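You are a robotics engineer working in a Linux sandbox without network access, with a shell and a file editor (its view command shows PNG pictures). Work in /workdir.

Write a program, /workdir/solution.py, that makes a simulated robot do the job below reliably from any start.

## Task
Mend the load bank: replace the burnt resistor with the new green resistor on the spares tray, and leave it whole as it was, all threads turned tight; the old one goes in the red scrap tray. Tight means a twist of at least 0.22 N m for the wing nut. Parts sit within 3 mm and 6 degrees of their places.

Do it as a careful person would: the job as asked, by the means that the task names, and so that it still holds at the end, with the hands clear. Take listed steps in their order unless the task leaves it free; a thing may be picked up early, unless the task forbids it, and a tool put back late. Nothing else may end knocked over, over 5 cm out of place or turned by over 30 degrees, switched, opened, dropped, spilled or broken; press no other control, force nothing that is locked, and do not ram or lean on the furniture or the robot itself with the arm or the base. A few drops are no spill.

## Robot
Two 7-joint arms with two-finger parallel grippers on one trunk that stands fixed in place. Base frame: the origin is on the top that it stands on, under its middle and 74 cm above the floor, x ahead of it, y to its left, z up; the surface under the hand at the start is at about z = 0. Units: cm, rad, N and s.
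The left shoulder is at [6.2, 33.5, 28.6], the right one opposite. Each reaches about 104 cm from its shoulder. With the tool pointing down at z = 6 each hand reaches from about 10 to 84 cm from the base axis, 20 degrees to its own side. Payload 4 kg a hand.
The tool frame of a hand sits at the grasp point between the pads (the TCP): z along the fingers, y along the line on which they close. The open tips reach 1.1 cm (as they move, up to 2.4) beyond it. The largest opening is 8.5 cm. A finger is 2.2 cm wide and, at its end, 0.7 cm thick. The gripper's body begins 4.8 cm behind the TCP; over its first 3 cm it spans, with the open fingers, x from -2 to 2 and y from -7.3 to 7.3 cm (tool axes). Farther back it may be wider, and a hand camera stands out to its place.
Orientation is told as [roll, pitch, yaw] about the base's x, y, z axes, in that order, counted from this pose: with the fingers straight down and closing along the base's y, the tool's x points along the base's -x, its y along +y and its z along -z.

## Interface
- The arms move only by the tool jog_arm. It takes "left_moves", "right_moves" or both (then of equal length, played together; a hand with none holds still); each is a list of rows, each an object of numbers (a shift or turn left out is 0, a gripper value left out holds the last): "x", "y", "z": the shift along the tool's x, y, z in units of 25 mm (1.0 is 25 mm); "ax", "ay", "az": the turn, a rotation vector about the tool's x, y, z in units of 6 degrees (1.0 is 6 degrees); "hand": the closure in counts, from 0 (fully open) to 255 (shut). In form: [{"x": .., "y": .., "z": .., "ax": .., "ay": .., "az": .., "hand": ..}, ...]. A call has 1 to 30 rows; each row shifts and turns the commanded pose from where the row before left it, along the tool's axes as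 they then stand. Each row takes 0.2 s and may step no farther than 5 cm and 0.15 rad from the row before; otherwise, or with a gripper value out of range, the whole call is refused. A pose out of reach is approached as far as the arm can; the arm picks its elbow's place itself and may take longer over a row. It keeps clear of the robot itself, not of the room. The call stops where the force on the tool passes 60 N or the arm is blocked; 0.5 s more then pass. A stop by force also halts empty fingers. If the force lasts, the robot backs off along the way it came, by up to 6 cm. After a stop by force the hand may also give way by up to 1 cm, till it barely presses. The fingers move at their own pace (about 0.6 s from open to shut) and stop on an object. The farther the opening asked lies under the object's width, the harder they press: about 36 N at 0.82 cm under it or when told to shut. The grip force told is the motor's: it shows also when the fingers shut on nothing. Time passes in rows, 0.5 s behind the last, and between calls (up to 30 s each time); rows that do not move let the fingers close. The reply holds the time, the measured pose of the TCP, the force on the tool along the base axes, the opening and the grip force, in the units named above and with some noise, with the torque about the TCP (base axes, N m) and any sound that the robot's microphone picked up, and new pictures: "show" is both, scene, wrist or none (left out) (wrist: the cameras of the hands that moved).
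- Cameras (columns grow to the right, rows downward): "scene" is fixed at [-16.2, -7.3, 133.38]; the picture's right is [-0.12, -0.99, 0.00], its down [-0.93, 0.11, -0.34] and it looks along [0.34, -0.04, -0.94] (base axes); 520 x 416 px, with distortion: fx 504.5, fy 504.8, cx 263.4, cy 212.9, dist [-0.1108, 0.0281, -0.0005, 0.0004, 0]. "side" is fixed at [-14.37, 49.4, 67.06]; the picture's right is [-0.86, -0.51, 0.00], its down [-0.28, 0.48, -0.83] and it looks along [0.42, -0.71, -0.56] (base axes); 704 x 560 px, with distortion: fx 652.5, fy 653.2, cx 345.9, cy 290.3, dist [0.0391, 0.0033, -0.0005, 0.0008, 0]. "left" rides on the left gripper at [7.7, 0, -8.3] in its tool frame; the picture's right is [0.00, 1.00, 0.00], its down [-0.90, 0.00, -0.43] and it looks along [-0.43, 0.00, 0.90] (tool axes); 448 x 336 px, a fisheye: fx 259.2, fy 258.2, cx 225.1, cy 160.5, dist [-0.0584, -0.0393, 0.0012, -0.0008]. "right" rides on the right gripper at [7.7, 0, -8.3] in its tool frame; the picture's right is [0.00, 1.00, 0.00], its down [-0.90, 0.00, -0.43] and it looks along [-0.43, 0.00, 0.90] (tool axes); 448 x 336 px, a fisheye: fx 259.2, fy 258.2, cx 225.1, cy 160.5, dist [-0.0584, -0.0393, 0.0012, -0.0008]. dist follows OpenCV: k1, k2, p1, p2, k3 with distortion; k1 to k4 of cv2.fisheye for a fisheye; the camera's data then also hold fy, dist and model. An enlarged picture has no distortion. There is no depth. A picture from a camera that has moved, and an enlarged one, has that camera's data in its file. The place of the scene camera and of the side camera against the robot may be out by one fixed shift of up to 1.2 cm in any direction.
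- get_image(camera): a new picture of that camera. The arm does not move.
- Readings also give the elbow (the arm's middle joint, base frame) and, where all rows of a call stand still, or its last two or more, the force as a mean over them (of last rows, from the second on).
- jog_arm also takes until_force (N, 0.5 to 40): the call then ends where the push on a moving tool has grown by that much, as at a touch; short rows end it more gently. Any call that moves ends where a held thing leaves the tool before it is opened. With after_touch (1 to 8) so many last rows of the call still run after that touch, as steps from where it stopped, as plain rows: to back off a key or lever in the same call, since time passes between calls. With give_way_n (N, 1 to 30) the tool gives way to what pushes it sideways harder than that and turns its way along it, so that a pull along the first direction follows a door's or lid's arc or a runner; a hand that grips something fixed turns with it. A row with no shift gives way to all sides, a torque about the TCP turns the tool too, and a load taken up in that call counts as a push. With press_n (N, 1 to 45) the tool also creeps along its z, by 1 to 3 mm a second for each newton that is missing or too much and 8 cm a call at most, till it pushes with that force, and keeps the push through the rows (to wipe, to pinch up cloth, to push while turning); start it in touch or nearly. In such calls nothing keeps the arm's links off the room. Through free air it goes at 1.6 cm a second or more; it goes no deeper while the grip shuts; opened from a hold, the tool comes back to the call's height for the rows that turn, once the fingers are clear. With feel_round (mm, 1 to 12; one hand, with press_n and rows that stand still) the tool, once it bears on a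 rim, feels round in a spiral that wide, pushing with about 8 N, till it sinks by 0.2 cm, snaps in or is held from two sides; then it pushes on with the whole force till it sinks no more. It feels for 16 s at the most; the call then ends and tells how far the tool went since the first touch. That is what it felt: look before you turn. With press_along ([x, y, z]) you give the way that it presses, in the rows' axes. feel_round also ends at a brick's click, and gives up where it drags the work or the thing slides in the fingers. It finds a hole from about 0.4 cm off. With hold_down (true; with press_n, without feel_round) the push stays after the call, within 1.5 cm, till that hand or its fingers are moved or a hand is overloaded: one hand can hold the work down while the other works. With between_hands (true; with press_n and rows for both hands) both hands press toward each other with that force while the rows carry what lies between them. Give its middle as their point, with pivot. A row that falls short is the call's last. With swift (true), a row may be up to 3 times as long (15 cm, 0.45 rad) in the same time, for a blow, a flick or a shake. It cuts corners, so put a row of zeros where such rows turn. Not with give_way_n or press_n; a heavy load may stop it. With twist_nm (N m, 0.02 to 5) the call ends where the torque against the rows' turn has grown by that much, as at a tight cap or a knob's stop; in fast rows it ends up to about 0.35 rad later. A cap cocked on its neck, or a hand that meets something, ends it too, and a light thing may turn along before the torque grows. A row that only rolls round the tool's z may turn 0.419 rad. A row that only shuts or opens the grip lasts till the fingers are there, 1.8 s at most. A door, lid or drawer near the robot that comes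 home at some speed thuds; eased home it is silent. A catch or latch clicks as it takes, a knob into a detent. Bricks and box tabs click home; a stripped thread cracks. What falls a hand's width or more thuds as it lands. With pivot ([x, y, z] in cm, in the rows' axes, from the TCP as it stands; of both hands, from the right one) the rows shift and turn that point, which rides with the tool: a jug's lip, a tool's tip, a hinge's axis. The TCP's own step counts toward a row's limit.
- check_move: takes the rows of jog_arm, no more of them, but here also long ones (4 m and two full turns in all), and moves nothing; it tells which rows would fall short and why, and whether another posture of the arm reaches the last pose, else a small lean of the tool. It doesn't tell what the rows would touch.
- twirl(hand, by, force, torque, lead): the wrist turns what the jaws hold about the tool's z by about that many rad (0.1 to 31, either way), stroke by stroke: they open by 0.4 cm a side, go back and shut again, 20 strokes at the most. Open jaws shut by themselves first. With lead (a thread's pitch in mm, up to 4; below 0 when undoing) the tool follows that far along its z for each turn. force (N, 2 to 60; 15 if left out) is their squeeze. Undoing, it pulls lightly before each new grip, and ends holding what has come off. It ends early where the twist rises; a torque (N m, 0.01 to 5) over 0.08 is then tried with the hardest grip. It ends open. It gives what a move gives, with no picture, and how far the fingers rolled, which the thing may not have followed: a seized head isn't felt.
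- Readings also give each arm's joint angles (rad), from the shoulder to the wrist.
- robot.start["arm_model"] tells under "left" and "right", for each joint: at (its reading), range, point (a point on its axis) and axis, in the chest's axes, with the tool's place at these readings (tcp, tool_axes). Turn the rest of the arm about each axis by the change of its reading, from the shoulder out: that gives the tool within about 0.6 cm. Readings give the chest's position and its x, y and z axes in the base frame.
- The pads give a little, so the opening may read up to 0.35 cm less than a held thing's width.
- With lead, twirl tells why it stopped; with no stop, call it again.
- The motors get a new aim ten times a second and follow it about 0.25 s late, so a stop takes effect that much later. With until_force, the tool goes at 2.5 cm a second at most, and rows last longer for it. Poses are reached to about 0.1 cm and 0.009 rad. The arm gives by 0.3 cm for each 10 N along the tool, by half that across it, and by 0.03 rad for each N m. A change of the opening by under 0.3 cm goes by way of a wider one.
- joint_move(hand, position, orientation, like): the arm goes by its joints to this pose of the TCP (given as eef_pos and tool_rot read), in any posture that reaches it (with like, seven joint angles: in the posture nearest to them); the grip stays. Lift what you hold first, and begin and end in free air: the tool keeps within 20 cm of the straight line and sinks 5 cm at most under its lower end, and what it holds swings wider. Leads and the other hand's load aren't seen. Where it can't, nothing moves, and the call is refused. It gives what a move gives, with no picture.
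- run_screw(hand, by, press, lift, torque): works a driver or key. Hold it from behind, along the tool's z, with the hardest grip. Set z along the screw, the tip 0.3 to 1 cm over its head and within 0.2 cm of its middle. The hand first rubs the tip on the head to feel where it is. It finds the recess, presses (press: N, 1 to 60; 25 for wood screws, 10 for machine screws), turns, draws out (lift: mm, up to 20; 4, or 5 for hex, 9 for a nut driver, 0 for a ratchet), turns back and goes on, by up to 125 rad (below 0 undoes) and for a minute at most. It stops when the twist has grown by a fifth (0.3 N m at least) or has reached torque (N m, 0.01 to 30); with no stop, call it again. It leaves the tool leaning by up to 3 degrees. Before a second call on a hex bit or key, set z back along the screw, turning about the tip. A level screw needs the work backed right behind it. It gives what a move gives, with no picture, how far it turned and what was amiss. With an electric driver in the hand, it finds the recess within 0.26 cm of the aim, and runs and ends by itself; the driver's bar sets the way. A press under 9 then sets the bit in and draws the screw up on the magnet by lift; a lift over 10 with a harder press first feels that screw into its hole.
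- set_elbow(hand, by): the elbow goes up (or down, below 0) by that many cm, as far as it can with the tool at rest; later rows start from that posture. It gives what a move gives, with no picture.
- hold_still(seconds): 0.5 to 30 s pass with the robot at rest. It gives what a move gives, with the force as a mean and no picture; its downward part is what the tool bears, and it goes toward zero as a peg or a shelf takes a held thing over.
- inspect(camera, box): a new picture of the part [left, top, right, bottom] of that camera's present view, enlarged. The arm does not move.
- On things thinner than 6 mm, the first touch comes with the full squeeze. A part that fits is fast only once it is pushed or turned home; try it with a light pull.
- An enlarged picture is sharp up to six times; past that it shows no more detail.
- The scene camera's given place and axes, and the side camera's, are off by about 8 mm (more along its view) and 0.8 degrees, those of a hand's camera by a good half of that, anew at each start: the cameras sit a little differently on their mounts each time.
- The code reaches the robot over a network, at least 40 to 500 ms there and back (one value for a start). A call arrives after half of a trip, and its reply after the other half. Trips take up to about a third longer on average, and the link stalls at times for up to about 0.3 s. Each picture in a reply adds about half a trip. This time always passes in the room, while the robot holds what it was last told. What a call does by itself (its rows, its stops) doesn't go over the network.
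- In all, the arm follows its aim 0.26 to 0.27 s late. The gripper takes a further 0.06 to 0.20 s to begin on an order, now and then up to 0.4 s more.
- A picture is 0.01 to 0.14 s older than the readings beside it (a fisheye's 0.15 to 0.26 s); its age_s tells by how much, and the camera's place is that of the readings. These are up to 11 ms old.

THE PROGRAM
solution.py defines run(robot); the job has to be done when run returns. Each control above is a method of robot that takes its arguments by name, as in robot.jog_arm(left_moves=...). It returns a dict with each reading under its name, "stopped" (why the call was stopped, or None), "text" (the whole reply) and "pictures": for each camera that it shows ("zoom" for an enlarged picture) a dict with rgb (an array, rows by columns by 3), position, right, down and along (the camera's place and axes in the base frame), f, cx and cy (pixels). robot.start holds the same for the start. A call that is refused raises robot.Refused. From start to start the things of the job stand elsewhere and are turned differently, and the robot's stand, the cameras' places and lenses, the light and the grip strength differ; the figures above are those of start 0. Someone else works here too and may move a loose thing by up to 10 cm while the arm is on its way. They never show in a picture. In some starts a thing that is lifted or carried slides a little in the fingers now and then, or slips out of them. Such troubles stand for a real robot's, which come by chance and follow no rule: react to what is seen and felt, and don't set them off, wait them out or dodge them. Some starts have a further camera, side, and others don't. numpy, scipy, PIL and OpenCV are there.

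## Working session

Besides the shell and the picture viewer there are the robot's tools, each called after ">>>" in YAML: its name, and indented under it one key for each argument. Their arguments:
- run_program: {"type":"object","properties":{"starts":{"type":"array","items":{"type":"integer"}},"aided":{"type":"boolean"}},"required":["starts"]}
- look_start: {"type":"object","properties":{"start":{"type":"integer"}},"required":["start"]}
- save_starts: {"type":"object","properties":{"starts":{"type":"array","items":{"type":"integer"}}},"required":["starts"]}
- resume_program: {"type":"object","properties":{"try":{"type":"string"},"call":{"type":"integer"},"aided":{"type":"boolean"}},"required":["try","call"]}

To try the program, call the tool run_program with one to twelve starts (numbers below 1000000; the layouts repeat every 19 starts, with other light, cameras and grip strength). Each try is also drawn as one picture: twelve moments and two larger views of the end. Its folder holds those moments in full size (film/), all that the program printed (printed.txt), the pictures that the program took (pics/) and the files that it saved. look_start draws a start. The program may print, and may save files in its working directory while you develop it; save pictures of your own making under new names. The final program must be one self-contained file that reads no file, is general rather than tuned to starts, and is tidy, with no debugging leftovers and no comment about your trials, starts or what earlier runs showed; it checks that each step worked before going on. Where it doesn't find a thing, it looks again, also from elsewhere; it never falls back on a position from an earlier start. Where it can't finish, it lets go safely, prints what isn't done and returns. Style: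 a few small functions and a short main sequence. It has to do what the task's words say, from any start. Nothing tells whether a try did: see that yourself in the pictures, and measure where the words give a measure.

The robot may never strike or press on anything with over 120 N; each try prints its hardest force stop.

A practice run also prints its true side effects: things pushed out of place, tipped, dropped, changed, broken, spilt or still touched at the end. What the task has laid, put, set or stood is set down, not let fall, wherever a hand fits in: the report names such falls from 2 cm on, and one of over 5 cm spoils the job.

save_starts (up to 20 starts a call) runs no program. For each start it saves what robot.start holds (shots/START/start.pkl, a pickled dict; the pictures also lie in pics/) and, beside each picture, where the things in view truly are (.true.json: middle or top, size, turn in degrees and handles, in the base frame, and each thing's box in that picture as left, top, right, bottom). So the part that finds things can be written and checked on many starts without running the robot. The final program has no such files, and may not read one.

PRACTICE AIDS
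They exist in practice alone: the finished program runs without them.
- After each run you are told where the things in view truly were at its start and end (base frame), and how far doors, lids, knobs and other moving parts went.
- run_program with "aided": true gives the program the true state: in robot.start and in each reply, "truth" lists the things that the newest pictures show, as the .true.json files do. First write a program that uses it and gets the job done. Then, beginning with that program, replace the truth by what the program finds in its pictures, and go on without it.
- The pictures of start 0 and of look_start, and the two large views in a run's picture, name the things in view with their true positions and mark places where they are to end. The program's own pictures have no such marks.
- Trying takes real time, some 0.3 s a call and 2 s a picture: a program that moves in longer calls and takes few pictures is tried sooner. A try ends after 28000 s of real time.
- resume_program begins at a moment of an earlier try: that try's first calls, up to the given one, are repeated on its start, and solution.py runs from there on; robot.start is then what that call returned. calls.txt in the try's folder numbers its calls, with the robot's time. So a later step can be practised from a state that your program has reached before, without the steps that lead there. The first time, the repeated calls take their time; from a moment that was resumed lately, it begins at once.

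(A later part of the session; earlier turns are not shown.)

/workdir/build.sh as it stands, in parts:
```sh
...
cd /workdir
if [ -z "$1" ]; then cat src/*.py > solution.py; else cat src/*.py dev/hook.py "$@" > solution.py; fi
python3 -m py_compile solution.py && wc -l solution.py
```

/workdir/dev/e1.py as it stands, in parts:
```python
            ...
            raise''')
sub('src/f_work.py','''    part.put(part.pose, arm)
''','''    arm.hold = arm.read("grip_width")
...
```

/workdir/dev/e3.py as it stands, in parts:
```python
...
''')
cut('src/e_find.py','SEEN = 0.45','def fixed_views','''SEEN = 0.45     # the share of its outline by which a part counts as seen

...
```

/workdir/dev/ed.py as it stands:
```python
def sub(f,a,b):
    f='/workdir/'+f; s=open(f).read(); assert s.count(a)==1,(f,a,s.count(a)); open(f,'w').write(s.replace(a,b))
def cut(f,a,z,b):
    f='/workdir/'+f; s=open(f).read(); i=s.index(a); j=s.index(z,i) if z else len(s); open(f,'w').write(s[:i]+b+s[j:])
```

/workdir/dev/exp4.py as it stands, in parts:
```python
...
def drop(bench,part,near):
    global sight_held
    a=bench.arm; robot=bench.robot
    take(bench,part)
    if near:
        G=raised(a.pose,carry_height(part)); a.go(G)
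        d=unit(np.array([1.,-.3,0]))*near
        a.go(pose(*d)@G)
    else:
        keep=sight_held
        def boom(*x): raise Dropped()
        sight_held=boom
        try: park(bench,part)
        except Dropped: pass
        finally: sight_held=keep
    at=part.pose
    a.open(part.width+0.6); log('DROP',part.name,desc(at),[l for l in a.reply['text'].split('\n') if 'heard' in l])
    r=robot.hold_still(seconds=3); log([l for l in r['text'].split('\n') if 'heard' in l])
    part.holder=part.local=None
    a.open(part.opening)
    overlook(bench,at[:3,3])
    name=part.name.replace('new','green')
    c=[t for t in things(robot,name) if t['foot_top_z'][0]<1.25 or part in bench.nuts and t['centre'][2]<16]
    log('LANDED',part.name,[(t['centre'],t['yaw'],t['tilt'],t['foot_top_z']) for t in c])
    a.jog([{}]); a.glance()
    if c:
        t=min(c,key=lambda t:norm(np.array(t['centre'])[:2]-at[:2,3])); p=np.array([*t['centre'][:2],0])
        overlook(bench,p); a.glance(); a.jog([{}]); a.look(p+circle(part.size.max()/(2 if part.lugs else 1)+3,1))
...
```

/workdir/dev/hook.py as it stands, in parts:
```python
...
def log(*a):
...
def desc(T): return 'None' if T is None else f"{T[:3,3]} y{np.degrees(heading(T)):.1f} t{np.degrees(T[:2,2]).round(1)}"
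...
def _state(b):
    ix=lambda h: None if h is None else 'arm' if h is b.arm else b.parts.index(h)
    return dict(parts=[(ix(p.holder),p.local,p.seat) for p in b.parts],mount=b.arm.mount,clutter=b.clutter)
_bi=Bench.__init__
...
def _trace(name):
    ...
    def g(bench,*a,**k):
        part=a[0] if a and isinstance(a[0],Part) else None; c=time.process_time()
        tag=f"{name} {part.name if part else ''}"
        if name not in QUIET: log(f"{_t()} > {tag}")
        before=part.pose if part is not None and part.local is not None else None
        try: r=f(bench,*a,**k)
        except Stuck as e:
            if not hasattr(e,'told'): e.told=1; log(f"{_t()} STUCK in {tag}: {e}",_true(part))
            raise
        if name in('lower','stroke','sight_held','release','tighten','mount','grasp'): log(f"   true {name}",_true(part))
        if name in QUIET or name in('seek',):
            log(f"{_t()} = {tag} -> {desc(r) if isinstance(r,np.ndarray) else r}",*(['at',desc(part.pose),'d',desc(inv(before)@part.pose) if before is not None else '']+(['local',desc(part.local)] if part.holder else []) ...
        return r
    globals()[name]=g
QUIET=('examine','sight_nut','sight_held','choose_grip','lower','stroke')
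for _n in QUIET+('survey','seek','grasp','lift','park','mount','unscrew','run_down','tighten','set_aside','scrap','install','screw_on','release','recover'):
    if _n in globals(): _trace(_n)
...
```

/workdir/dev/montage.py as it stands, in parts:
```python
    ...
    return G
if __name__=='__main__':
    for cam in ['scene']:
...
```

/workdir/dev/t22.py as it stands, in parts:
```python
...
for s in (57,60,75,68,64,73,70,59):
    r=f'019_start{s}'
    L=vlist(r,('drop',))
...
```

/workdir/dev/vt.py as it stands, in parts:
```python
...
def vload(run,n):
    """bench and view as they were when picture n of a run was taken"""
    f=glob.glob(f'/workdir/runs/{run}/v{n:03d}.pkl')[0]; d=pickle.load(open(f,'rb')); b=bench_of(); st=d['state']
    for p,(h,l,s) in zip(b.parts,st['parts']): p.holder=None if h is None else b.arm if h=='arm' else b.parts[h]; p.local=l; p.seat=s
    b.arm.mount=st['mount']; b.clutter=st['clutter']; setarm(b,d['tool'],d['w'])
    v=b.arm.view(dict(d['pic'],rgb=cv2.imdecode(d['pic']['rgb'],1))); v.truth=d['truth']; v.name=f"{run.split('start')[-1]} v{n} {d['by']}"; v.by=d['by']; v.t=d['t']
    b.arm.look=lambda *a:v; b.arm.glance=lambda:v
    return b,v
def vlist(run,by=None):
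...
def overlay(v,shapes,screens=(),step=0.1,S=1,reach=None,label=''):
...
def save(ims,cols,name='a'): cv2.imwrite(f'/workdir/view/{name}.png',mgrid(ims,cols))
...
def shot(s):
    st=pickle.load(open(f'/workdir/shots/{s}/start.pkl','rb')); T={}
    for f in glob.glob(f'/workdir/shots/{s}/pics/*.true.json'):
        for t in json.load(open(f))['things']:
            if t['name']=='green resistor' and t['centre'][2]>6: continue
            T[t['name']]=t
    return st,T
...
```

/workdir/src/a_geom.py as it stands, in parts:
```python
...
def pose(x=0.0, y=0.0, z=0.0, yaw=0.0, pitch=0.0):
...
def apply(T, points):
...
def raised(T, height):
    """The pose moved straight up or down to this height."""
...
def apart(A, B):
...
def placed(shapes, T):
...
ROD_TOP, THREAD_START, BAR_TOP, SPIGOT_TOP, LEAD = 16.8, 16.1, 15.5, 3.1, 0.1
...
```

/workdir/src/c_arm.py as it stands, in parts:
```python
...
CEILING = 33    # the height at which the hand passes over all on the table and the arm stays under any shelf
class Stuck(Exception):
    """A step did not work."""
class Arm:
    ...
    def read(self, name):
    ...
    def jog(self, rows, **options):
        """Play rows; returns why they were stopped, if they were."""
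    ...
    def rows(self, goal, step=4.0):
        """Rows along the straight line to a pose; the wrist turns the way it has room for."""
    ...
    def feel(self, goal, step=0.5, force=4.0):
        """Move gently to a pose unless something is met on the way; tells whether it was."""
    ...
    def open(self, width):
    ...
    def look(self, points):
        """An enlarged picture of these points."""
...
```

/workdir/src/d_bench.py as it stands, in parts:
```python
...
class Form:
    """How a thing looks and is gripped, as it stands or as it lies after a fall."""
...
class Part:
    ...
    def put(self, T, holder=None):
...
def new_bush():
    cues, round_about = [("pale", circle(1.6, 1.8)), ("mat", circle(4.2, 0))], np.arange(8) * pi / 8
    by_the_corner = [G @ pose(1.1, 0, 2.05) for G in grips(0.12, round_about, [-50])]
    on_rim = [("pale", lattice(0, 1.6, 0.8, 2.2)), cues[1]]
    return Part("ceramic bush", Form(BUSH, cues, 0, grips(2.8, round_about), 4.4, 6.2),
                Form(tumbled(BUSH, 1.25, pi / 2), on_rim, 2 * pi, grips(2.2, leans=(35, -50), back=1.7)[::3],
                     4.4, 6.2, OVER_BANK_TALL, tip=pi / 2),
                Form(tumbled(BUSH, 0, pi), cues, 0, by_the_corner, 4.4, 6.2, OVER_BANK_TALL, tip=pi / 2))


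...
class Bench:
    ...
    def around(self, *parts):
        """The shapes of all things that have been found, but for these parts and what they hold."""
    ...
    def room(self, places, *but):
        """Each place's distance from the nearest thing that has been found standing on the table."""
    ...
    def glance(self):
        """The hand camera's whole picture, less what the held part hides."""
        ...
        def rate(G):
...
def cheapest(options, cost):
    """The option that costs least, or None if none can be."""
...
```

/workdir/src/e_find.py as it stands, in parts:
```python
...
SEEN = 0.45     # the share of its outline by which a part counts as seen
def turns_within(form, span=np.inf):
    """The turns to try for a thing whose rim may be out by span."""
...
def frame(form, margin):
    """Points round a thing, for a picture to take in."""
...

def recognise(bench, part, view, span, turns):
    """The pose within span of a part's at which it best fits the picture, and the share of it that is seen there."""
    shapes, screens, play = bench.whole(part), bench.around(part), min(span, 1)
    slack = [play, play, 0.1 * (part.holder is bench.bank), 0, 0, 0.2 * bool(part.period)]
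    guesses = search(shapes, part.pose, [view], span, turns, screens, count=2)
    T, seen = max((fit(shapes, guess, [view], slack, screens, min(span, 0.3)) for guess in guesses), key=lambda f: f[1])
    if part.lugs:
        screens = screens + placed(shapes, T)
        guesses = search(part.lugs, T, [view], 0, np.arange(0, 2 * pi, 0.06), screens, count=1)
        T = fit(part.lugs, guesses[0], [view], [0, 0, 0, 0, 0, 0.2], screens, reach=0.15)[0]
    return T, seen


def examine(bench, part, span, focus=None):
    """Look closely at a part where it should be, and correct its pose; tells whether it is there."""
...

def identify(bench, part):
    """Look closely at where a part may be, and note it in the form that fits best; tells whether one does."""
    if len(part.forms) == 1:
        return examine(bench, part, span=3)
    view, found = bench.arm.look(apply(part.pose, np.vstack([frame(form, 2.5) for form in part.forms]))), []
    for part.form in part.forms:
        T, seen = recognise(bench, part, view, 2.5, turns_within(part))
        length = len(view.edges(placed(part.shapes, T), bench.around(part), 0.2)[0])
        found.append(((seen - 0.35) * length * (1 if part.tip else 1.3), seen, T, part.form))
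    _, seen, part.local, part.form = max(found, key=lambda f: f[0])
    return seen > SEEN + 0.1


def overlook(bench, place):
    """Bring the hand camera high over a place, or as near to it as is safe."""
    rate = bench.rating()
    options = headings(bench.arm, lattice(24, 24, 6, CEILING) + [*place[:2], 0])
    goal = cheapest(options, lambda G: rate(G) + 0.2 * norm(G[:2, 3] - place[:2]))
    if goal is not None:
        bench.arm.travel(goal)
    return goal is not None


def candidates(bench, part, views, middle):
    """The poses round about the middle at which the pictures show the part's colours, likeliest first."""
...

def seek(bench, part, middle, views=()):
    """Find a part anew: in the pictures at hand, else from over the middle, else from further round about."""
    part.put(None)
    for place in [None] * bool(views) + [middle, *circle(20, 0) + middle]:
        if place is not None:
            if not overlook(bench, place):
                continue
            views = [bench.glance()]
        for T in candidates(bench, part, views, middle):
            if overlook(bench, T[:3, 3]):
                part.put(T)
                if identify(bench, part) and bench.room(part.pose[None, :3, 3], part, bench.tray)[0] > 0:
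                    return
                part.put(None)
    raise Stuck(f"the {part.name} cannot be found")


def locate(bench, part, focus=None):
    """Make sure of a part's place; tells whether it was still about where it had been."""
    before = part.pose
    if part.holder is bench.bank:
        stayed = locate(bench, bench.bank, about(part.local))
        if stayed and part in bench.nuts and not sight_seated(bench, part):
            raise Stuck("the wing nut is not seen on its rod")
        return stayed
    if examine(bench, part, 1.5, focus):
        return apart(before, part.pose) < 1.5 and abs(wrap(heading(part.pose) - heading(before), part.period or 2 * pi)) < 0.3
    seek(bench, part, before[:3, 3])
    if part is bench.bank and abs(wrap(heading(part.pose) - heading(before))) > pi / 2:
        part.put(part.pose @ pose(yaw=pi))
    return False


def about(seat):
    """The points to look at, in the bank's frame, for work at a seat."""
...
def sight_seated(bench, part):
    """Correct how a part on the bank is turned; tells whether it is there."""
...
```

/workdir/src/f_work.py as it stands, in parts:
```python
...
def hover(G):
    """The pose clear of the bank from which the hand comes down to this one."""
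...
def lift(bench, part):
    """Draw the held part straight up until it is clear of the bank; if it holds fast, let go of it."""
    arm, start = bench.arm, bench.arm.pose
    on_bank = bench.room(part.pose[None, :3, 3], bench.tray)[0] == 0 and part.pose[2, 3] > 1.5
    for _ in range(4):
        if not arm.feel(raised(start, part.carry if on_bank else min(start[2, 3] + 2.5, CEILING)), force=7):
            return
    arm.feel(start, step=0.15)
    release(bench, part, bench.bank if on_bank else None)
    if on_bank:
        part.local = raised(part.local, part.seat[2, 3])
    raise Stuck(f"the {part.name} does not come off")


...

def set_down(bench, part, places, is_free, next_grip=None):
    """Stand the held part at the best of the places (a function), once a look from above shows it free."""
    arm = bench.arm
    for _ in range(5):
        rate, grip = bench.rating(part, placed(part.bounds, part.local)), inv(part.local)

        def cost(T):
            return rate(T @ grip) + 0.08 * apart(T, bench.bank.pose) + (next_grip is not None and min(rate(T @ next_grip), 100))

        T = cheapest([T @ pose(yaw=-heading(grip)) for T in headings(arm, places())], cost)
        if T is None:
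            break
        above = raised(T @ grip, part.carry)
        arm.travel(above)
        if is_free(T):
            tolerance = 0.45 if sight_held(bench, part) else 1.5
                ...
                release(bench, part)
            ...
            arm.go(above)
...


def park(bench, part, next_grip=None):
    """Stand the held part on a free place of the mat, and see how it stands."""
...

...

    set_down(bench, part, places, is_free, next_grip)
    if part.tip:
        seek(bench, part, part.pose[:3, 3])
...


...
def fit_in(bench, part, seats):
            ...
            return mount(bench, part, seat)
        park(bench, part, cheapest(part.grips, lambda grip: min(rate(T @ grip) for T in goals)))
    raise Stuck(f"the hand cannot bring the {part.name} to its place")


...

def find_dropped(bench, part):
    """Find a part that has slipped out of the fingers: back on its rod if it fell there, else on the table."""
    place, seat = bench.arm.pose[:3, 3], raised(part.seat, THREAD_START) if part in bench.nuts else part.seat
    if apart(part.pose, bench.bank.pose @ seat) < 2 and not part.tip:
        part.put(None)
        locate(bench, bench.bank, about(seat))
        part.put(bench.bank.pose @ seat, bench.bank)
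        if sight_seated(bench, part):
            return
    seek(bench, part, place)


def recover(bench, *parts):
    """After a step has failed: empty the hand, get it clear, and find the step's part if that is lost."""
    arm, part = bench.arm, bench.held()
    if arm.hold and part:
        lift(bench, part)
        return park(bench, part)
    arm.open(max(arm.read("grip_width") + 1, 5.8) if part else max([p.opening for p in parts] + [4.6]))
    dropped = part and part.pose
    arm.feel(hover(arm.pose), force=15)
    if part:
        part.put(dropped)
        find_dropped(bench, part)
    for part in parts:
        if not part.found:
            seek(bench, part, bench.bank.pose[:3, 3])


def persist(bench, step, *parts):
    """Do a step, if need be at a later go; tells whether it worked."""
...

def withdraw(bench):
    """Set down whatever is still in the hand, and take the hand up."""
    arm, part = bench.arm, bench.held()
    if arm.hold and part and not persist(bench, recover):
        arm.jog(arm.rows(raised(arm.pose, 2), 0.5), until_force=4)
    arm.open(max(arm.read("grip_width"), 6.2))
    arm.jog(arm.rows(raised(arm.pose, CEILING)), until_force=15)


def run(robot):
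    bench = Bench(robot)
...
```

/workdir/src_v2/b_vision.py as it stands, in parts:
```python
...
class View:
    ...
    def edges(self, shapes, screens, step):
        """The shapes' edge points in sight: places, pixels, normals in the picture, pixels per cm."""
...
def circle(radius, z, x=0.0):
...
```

```bash
cd /workdir && cat > dev/e4.py <<'E'
from ed import *
F='src/f_work.py'
sub(F,'''    on_bank = bench.room(part.pose[None, :3, 3], bench.tray)[0] == 0 and part.pose[2, 3] > 1.5
    for _ in range(4):
        if not arm.feel(raised(start, part.carry if on_bank else min(start[2, 3] + 2.5, CEILING)), force=7):
            return
''','''    on_bank = bench.room(part.pose[None, :3, 3], bench.tray)[0] == 0 and part.pose[2, 3] > 1.5
    for _ in range(4):
        if start[2, 3] > part.carry - 1 or not arm.feel(raised(start, part.carry if on_bank else start[2, 3] + 2.5), force=7):
            return
''')
sub(F,'def set_down(bench, part, places, is_free, next_grip=None):','def set_down(bench, part, places, is_free, next_grips=()):')
sub(F,'''            return rate(T @ grip) + 0.08 * apart(T, bench.bank.pose) + (next_grip is not None and min(rate(T @ next_grip), 100))
''','''            return rate(T @ grip) + 0.08 * apart(T, bench.bank.pose) + sum(min(rate(T @ G), 100) for G in next_grips)
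''')
sub(F,'def park(bench, part, next_grip=None):','def park(bench, part, *next_grips):')
sub(F,'places, is_free, next_grip)\n','places, is_free, next_grips)\n')
sub(F,'park(bench, part, cheapest(part.grips, lambda grip: min(rate(T @ grip) for T in goals)))','park(bench, part, min(part.grips, key=lambda grip: min(rate(T @ grip) for T in goals)))')
cut(F,'def find_dropped','def persist','''def find_dropped(bench, part):
    """Find a part that has slipped out of the fingers: back on its rod if it fell there, else on the table."""
    below, seat = pose(*part.pose[:2, 3]), raised(part.seat, THREAD_START) if part in bench.nuts else part.seat
    part.form = part.forms[0]
    if apart(below, bench.bank.pose @ seat) < 2:
        part.put(bench.bank.pose @ seat, bench.bank)
        locate(bench, bench.bank, about(seat))
        if sight_seated(bench, part):
            return
    part.put(below)
    seek(bench, part, below[:3, 3])


def recover(bench, *parts):
    """After a step has failed: empty the hand, get it clear, and find what it has lost."""
    arm, held = bench.arm, bench.held()
    if held and arm.hold:
        lift(bench, held)
        return park(bench, held)
    for part in parts:
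        arm.open(part.opening)
    arm.feel(hover(arm.pose), force=15)
    if held:
        find_dropped(bench, held)


''')
cut(F,'def withdraw','def run(','''def withdraw(bench):
    """Set down whatever is still in the hand, at a pinch right where it is, and take the hand up."""
    arm = bench.arm
    if bench.held() and arm.hold and not persist(bench, recover):
        arm.jog(arm.rows(raised(arm.pose, 2), 0.5), until_force=4)
    arm.open(max(arm.read("grip_width"), 5.8))
    arm.jog(arm.rows(raised(arm.pose, CEILING)), until_force=15)


''')
sub(F,'    withdraw(bench)\n','    persist(bench, withdraw)\n')
cut('src/e_find.py','def seek(','def locate(','''def seek(bench, part, middle, views=()):
    """Find a part anew: in the pictures at hand, else from over the middle, else from further round about."""
    last = part.local
    try:
        for place in [None] * bool(views) + [middle, *circle(20, 0) + middle]:
            part.put(None)
            if place is not None:
                views = [bench.glance()] if overlook(bench, place) else []
            for T in candidates(bench, part, views, middle) if views else ():
                if overlook(bench, T[:3, 3]) and identify(bench, part, T):
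                    return
        raise Stuck(f"the {part.name} cannot be found")
    finally:
        if not part.found:
            part.form, part.local = part.forms[0], last


''')
cut('src/e_find.py','def identify(','def overlook','''def identify(bench, part, guess):
    """Look closely at where a part may be, and note it in the form that fits best; tells whether one does."""
    part.put(guess)
    if len(part.forms) == 1:
        there = examine(bench, part, span=3)
    else:
        view, found = bench.arm.look(apply(guess, np.vstack([frame(form, 2.5) for form in part.forms]))), []
        for part.form in part.forms:
            T, seen = recognise(bench, part, view, 2.5, turns_within(part))
            length = len(view.edges(placed(part.shapes, T), bench.around(part), 0.2)[0])
            found.append(((seen - 0.35) * length * (1 if part.tip else 1.3), seen > SEEN + 0.1, T, part.form))
        _, there, part.local, part.form = max(found, key=lambda f: f[0])
    if not there or bench.room(part.pose[None, :3, 3], part, bench.tray)[0] == 0:
        part.put(None)
    return part.found


''')
H='dev/hook.py'
sub(H,'return dict(parts=[(ix(p.holder),p.local,p.seat) for p in b.parts],','return dict(forms=[p.forms.index(p.form) if p.form in p.forms else dict(vars(p.form)) for p in b.parts],parts=[(ix(p.holder),p.local,p.seat) for p in b.parts],')
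sub(H,"QUIET=('examine','sight_nut',","QUIET=('examine','identify','sight_seated',")
sub(H,"'release','recover'):","'release','recover','tip_back','find_dropped','clamp','withdraw'):")
sub(H,"*(['at',desc(part.pose),","*(['form',part.forms.index(part.form) if part.form in part.forms else 'tmp','at',desc(part.pose),")
sub('dev/vt.py',"    b.arm.mount=st['mount']","    for p,k in zip(b.parts,st.get('forms',[])): p.form=p.forms[k] if isinstance(k,int) else Form(**{a:x for a,x in k.items() if a!='size'})\n    b.arm.mount=st['mount']")
E
python3 dev/e4.py; ./build.sh; export OMP_NUM_THREADS=1; cat > dev/t23.py <<'E'
from vt import *
# identification and candidates on the drop pictures
def job(s):
    r=f'019_start{s}'; out=[]; L=vlist(r,('drop',)); names=[l.split('[')[0][5:].strip() for l in open(f'runs/{r}/log.txt') if l.startswith('DROP')]
    k=-1; prev=None; ims=[]
    for n in L:
        b,v=vload(r,n)
        gone=[i for i,p in enumerate(b.parts) if p.local is None]
        order=[i for i in (3,4,2,5,7,9) if i in gone]; part=b.parts[order[-1]]
        name=part.name.replace('new','green')
        c=[t for t in v.truth if t['name']==name and t['foot_top_z'][0]<1.4 and not (name in('ceramic bush','green resistor') and t['foot_top_z'][0]>1.2)]
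        if not c: continue
        t=min(c,key=lambda t:norm(np.array(t['centre'])[:2]-v.tool[:2,3])); p=np.array([*t['centre'][:2],0])
        if v.lens.get('model')=='fisheye':
            C=candidates(b,part,[v],v.tool[:3,3]); d=[round(norm(T[:3,3]-p),1) for T in C]
            out.append(f"{s} v{n} {name:14} t{t['tilt']} z{t['foot_top_z'][0]} cand {d}"); prev=min(C,key=lambda T:norm(T[:3,3]-p)) if C and min(d)<3 else None
        else:
            g=prev if prev is not None else pose(*p+[.7,-.7,0])
            res=[]; keep=globals()['recognise']
            def rec(*a):
                R=keep(*a); res.append((round(R[1],2),len(v.edges(placed(a[1].shapes,R[0]),b.around(a[1]),.2)[0]))); return R
            globals()['recognise']=rec; c0=time.process_time(); ok=identify(b,part,g); globals()['recognise']=keep
            out.append(f"   {s} v{n} {name:14} t{t['tilt']} -> {ok} form {part.forms.index(part.form)} {[(float(a),b_) for a,b_ in res]} err {norm(part.pose[:2,3]-p[:2]) if ok else 0:.1f} cpu {time.process_time()-c0:.0f}")
            ims.append(cv2.resize(overlay(v,placed(part.body,part.pose) if ok else None),(230,230)))
    return out,ims
from multiprocessing import Pool
if __name__=='__main__':
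    R=Pool(2).map(job,(57,60,75,68,64,73,70,59))
    for o,_ in R: print('\n'.join(o).replace('np.float64',''))
    save(sum((i for _,i in R),[]),8)
E
time python3 dev/t23.py
```

```text
1264 solution.py
57 v23 wing nut       t0 z0.0 cand [(22.0), (34.4), (41.3), (42.0)]
57 v24 wing nut       t0 z0.0 cand [(34.4), (41.3), (41.2), (52.2)]
   57 v25 wing nut       t0 -> True form 0 [] err 0.1 cpu 17
57 v31 wing nut       t0 z0.0 cand [(0.6), (13.3), (26.6), (47.8)]
57 v32 wing nut       t0 z0.0 cand [(0.5), (15.0), (26.6), (47.8)]
   57 v33 wing nut       t0 -> True form 0 [] err 0.1 cpu 16
57 v36 clamp bar      t9 z0.0 cand [(1.0), (21.8), (27.2)]
57 v37 clamp bar      t9 z0.0 cand [(0.6), (27.5), (45.6)]
   57 v38 clamp bar      t9 -> True form 0 [] err 0.1 cpu 2
57 v43 burnt resistor t90 z-0.3 cand [(42.2), (3.0), (4.0), (36.0)]
57 v44 burnt resistor t90 z-0.3 cand [(3.5), (32.5), (35.8), (41.7)]
   57 v45 burnt resistor t90 -> True form 1 [] err 0.6 cpu 5
57 v48 green resistor t90 z-1.2 cand [(0.7), (14.4), (12.3), (31.3)]
57 v49 green resistor t90 z-1.2 cand [(1.1), (15.5), (4.6), (30.9)]
   57 v50 green resistor t90 -> True form 1 [] err 0.5 cpu 5
60 v23 wing nut       t0 z0.0 cand [(0.6), (28.2), (22.7), (27.7)]
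60 v24 wing nut       t0 z0.0 cand [(26.6), (28.2), (23.2), (46.7)]
   60 v25 wing nut       t0 -> True form 0 [] err 0.1 cpu 17
60 v30 wing nut       t180 z0.0 cand [(39.5), (33.4), (44.8)]
60 v31 wing nut       t180 z0.0 cand [(0.6), (35.7), (41.7)]
   60 v32 wing nut       t180 -> True form 4 [] err 0.1 cpu 15
60 v35 clamp bar      t0 z0.0 cand [(0.1), (32.3), (44.2)]
60 v36 clamp bar      t0 z0.0 cand [(1.0), (29.3), (33.0)]
   60 v37 clamp bar      t0 -> True form 0 [] err 0.1 cpu 3
60 v41 ceramic bush   t180 z0.0 cand [(0.3), (12.1), (18.8), (27.2)]
60 v42 ceramic bush   t180 z0.0 cand [(0.1), (13.4), (35.0), (27.4)]
   60 v43 ceramic bush   t180 -> True form 0 [] err 0.1 cpu 4
60 v45 burnt resistor t90 z-1.6 cand [(16.5), (22.1), (47.5), (30.7)]
60 v46 burnt resistor t90 z-1.6 cand [(16.6), (3.5), (26.7), (14.1)]
   60 v47 burnt resistor t90 -> True form 1 [] err 0.7 cpu 5
60 v50 green resistor t89 z0.8 cand [(17.4), (2.8), (15.3), (21.6)]
60 v51 green resistor t89 z0.8 cand [(15.4), (3.4)]
   60 v52 green resistor t89 -> False form 1 [] err 0.0 cpu 5
75 v18 wing nut       t120 z0.8 cand [(25.0), (18.7), (24.3), (32.1)]
75 v19 wing nut       t120 z0.8 cand [(18.4), (23.9), (32.2)]
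   75 v20 wing nut       t120 -> False form 4 [] err 0.0 cpu 6
75 v26 wing nut       t0 z0.0 cand [(0.6), (15.8), (21.9), (25.5)]
75 v27 wing nut       t0 z0.0 cand [(0.6), (15.5), (26.5)]
   75 v28 wing nut       t0 -> True form 0 [] err 0.1 cpu 17
75 v31 clamp bar      t0 z0.0 cand [(1.1), (19.9), (49.8)]
75 v32 clamp bar      t0 z0.0 cand [(0.1), (12.7), (39.5)]
   75 v33 clamp bar      t0 -> True form 0 [] err 0.1 cpu 2
75 v35 ceramic bush   t15 z-0.2 cand [(1.5), (0.9), (9.7), (39.0)]
75 v36 ceramic bush   t15 z-0.2 cand [(2.7), (1.2), (28.4), (28.3)]
   75 v37 ceramic bush   t15 -> False form 0 [] err 0.0 cpu 4
75 v40 burnt resistor t0 z0.0 cand []
75 v41 burnt resistor t0 z0.0 cand []
   75 v42 burnt resistor t0 -> True form 0 [] err 0.8 cpu 5
75 v47 green resistor t0 z0.0 cand [(14.6), (14.0), (0.7)]
75 v48 green resistor t0 z0.0 cand [(12.8), (14.7), (1.5)]
   75 v49 green resistor t0 -> True form 0 [] err 0.7 cpu 5
68 v25 wing nut       t0 z0.0 cand [(0.7), (23.7), (42.9), (31.6)]
68 v26 wing nut       t0 z0.0 cand [(0.1), (31.7), (12.3), (39.3)]
   68 v27 wing nut       t0 -> True form 0 [] err 0.0 cpu 16
68 v32 wing nut       t0 z1.3 cand [(5.6), (20.8), (33.3), (34.8)]
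68 v33 wing nut       t0 z1.3 cand [(6.3), (24.7), (20.3), (33.5)]
   68 v34 wing nut       t0 -> False form 4 [] err 0.0 cpu 9
68 v37 clamp bar      t0 z0.0 cand [(0.6), (32.0), (35.1)]
68 v38 clamp bar      t0 z0.0 cand [(0.1), (31.1), (34.5)]
   68 v39 clamp bar      t0 -> True form 0 [] err 0.1 cpu 2
68 v42 ceramic bush   t180 z0.0 cand [(0.4), (8.6), (10.8), (21.1)]
68 v43 ceramic bush   t180 z0.0 cand [(0.1), (10.1), (8.3), (21.5)]
   68 v44 ceramic bush   t180 -> True form 0 [] err 0.0 cpu 4
68 v46 burnt resistor t90 z-1.6 cand [(12.7), (2.7), (32.3), (24.2)]
68 v47 burnt resistor t90 z-1.6 cand [(12.6), (30.1), (24.8), (1.1)]
   68 v48 burnt resistor t90 -> True form 1 [] err 0.6 cpu 5
68 v52 green resistor t82 z-1.6 cand [(1.5), (15.4), (17.6), (22.5)]
68 v53 green resistor t82 z-1.6 cand [(0.0), (12.9), (17.6), (4.0)]
   68 v54 green resistor t82 -> True form 1 [] err 0.7 cpu 5
64 v23 wing nut       t0 z0.0 cand [(0.5), (22.9), (28.3), (35.2)]
64 v24 wing nut       t0 z0.0 cand [(22.4), (0.8), (34.9), (28.3)]
   64 v25 wing nut       t0 -> True form 0 [] err 0.1 cpu 17
64 v31 wing nut       t90 z-0.5 cand [(0.8), (19.3), (23.0)]
64 v32 wing nut       t90 z-0.5 cand [(0.2), (19.3), (31.0)]
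   64 v33 wing nut       t90 -> False form 1 [] err 0.0 cpu 14
64 v35 clamp bar      t180 z0.0 cand [(0.5), (32.9), (28.0)]
64 v36 clamp bar      t180 z0.0 cand [(0.1), (19.8), (36.8)]
   64 v37 clamp bar      t180 -> True form 0 [] err 0.0 cpu 2
64 v40 ceramic bush   t180 z0.0 cand [(0.2), (8.5), (11.0), (19.9)]
64 v41 ceramic bush   t180 z0.0 cand [(0.1), (8.4), (10.9), (20.0)]
   64 v42 ceramic bush   t180 -> True form 0 [] err 0.1 cpu 3
64 v47 burnt resistor t0 z0.0 cand [(27.5), (16.6), (26.7), (18.2)]
64 v48 burnt resistor t0 z0.0 cand [(26.8), (16.8), (17.1), (19.2)]
   64 v49 burnt resistor t0 -> True form 0 [] err 0.7 cpu 5
64 v52 green resistor t0 z0.0 cand [(19.1)]
64 v53 green resistor t0 z0.0 cand [(1.6), (20.2)]
   64 v54 green resistor t0 -> True form 0 [] err 0.7 cpu 5
73 v23 wing nut       t0 z0.0 cand [(0.6), (25.5), (37.1), (33.7)]
73 v24 wing nut       t0 z0.0 cand [(0.6), (26.1), (26.7)]
   73 v25 wing nut       t0 -> True form 0 [] err 0.1 cpu 16
73 v30 wing nut       t0 z1.3 cand [(5.4), (20.8), (17.6), (23.4)]
73 v31 wing nut       t0 z1.3 cand [(5.5), (20.6), (23.8)]
   73 v32 wing nut       t0 -> False form 0 [] err 0.0 cpu 13
73 v35 clamp bar      t0 z0.0 cand [(0.8), (23.0), (22.6)]
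73 v36 clamp bar      t0 z0.0 cand [(0.8), (23.0), (28.1)]
   73 v37 clamp bar      t0 -> True form 0 [] err 0.1 cpu 2
73 v40 ceramic bush   t0 z0.0 cand [(0.7), (15.4), (9.5), (36.8)]
73 v41 ceramic bush   t0 z0.0 cand [(0.1), (16.1), (10.1), (17.9)]
   73 v42 ceramic bush   t0 -> True form 2 [] err 0.1 cpu 3
73 v44 burnt resistor t0 z1.3 cand [(26.2), (30.0), (21.9)]
73 v49 green resistor t0 z0.0 cand [(14.3), (23.7), (16.5)]
73 v50 green resistor t0 z0.0 cand [(16.0), (23.3)]
   73 v51 green resistor t0 -> True form 0 [] err 0.8 cpu 5
70 v23 wing nut       t0 z0.0 cand [(0.1), (25.4), (15.9), (43.7)]
70 v24 wing nut       t0 z0.0 cand [(0.1), (25.3), (16.1), (43.2)]
   70 v25 wing nut       t0 -> True form 0 [] err 0.1 cpu 17
70 v31 wing nut       t0 z0.0 cand [(3.1), (15.6), (25.2), (43.7)]
70 v32 wing nut       t0 z0.0 cand [(3.3), (15.5), (25.9), (42.8)]
   70 v33 wing nut       t0 -> True form 0 [] err 0.1 cpu 15
70 v35 clamp bar      t180 z0.0 cand [(0.9), (32.6), (28.9)]
70 v36 clamp bar      t180 z0.0 cand [(1.5), (28.9), (33.5)]
   70 v37 clamp bar      t180 -> True form 0 [] err 0.1 cpu 2
70 v40 ceramic bush   t180 z0.0 cand [(0.1), (26.2), (21.1), (44.5)]
70 v41 ceramic bush   t180 z0.0 cand [(0.0), (21.1), (27.8), (47.5)]
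   70 v42 ceramic bush   t180 -> True form 0 [] err 0.0 cpu 3
70 v46 burnt resistor t90 z-0.6 cand [(30.7), (22.1), (19.7), (25.3)]
70 v47 burnt resistor t90 z-0.6 cand [(31.7), (21.0), (24.2), (25.4)]
   70 v48 burnt resistor t90 -> True form 1 [] err 0.2 cpu 4
70 v53 green resistor t0 z0.0 cand [(22.4), (26.1), (25.8)]
70 v54 green resistor t0 z0.0 cand [(22.1), (27.4)]
   70 v55 green resistor t0 -> True form 0 [] err 0.6 cpu 4
59 v23 wing nut       t0 z0.0 cand [(16.1), (19.6), (16.3), (36.8)]
59 v24 wing nut       t0 z0.0 cand [(0.9), (16.1), (19.6), (36.9)]
   59 v25 wing nut       t0 -> True form 0 [] err 0.1 cpu 17
59 v31 wing nut       t56 z-0.7 cand [(0.4), (19.2), (35.5)]
59 v32 wing nut       t56 z-0.7 cand [(0.5), (19.8), (35.6)]
   59 v33 wing nut       t56 -> True form 0 [] err 1.1 cpu 15
real	4m13.382s
user	7m20.807s
sys	0m28.885s
```

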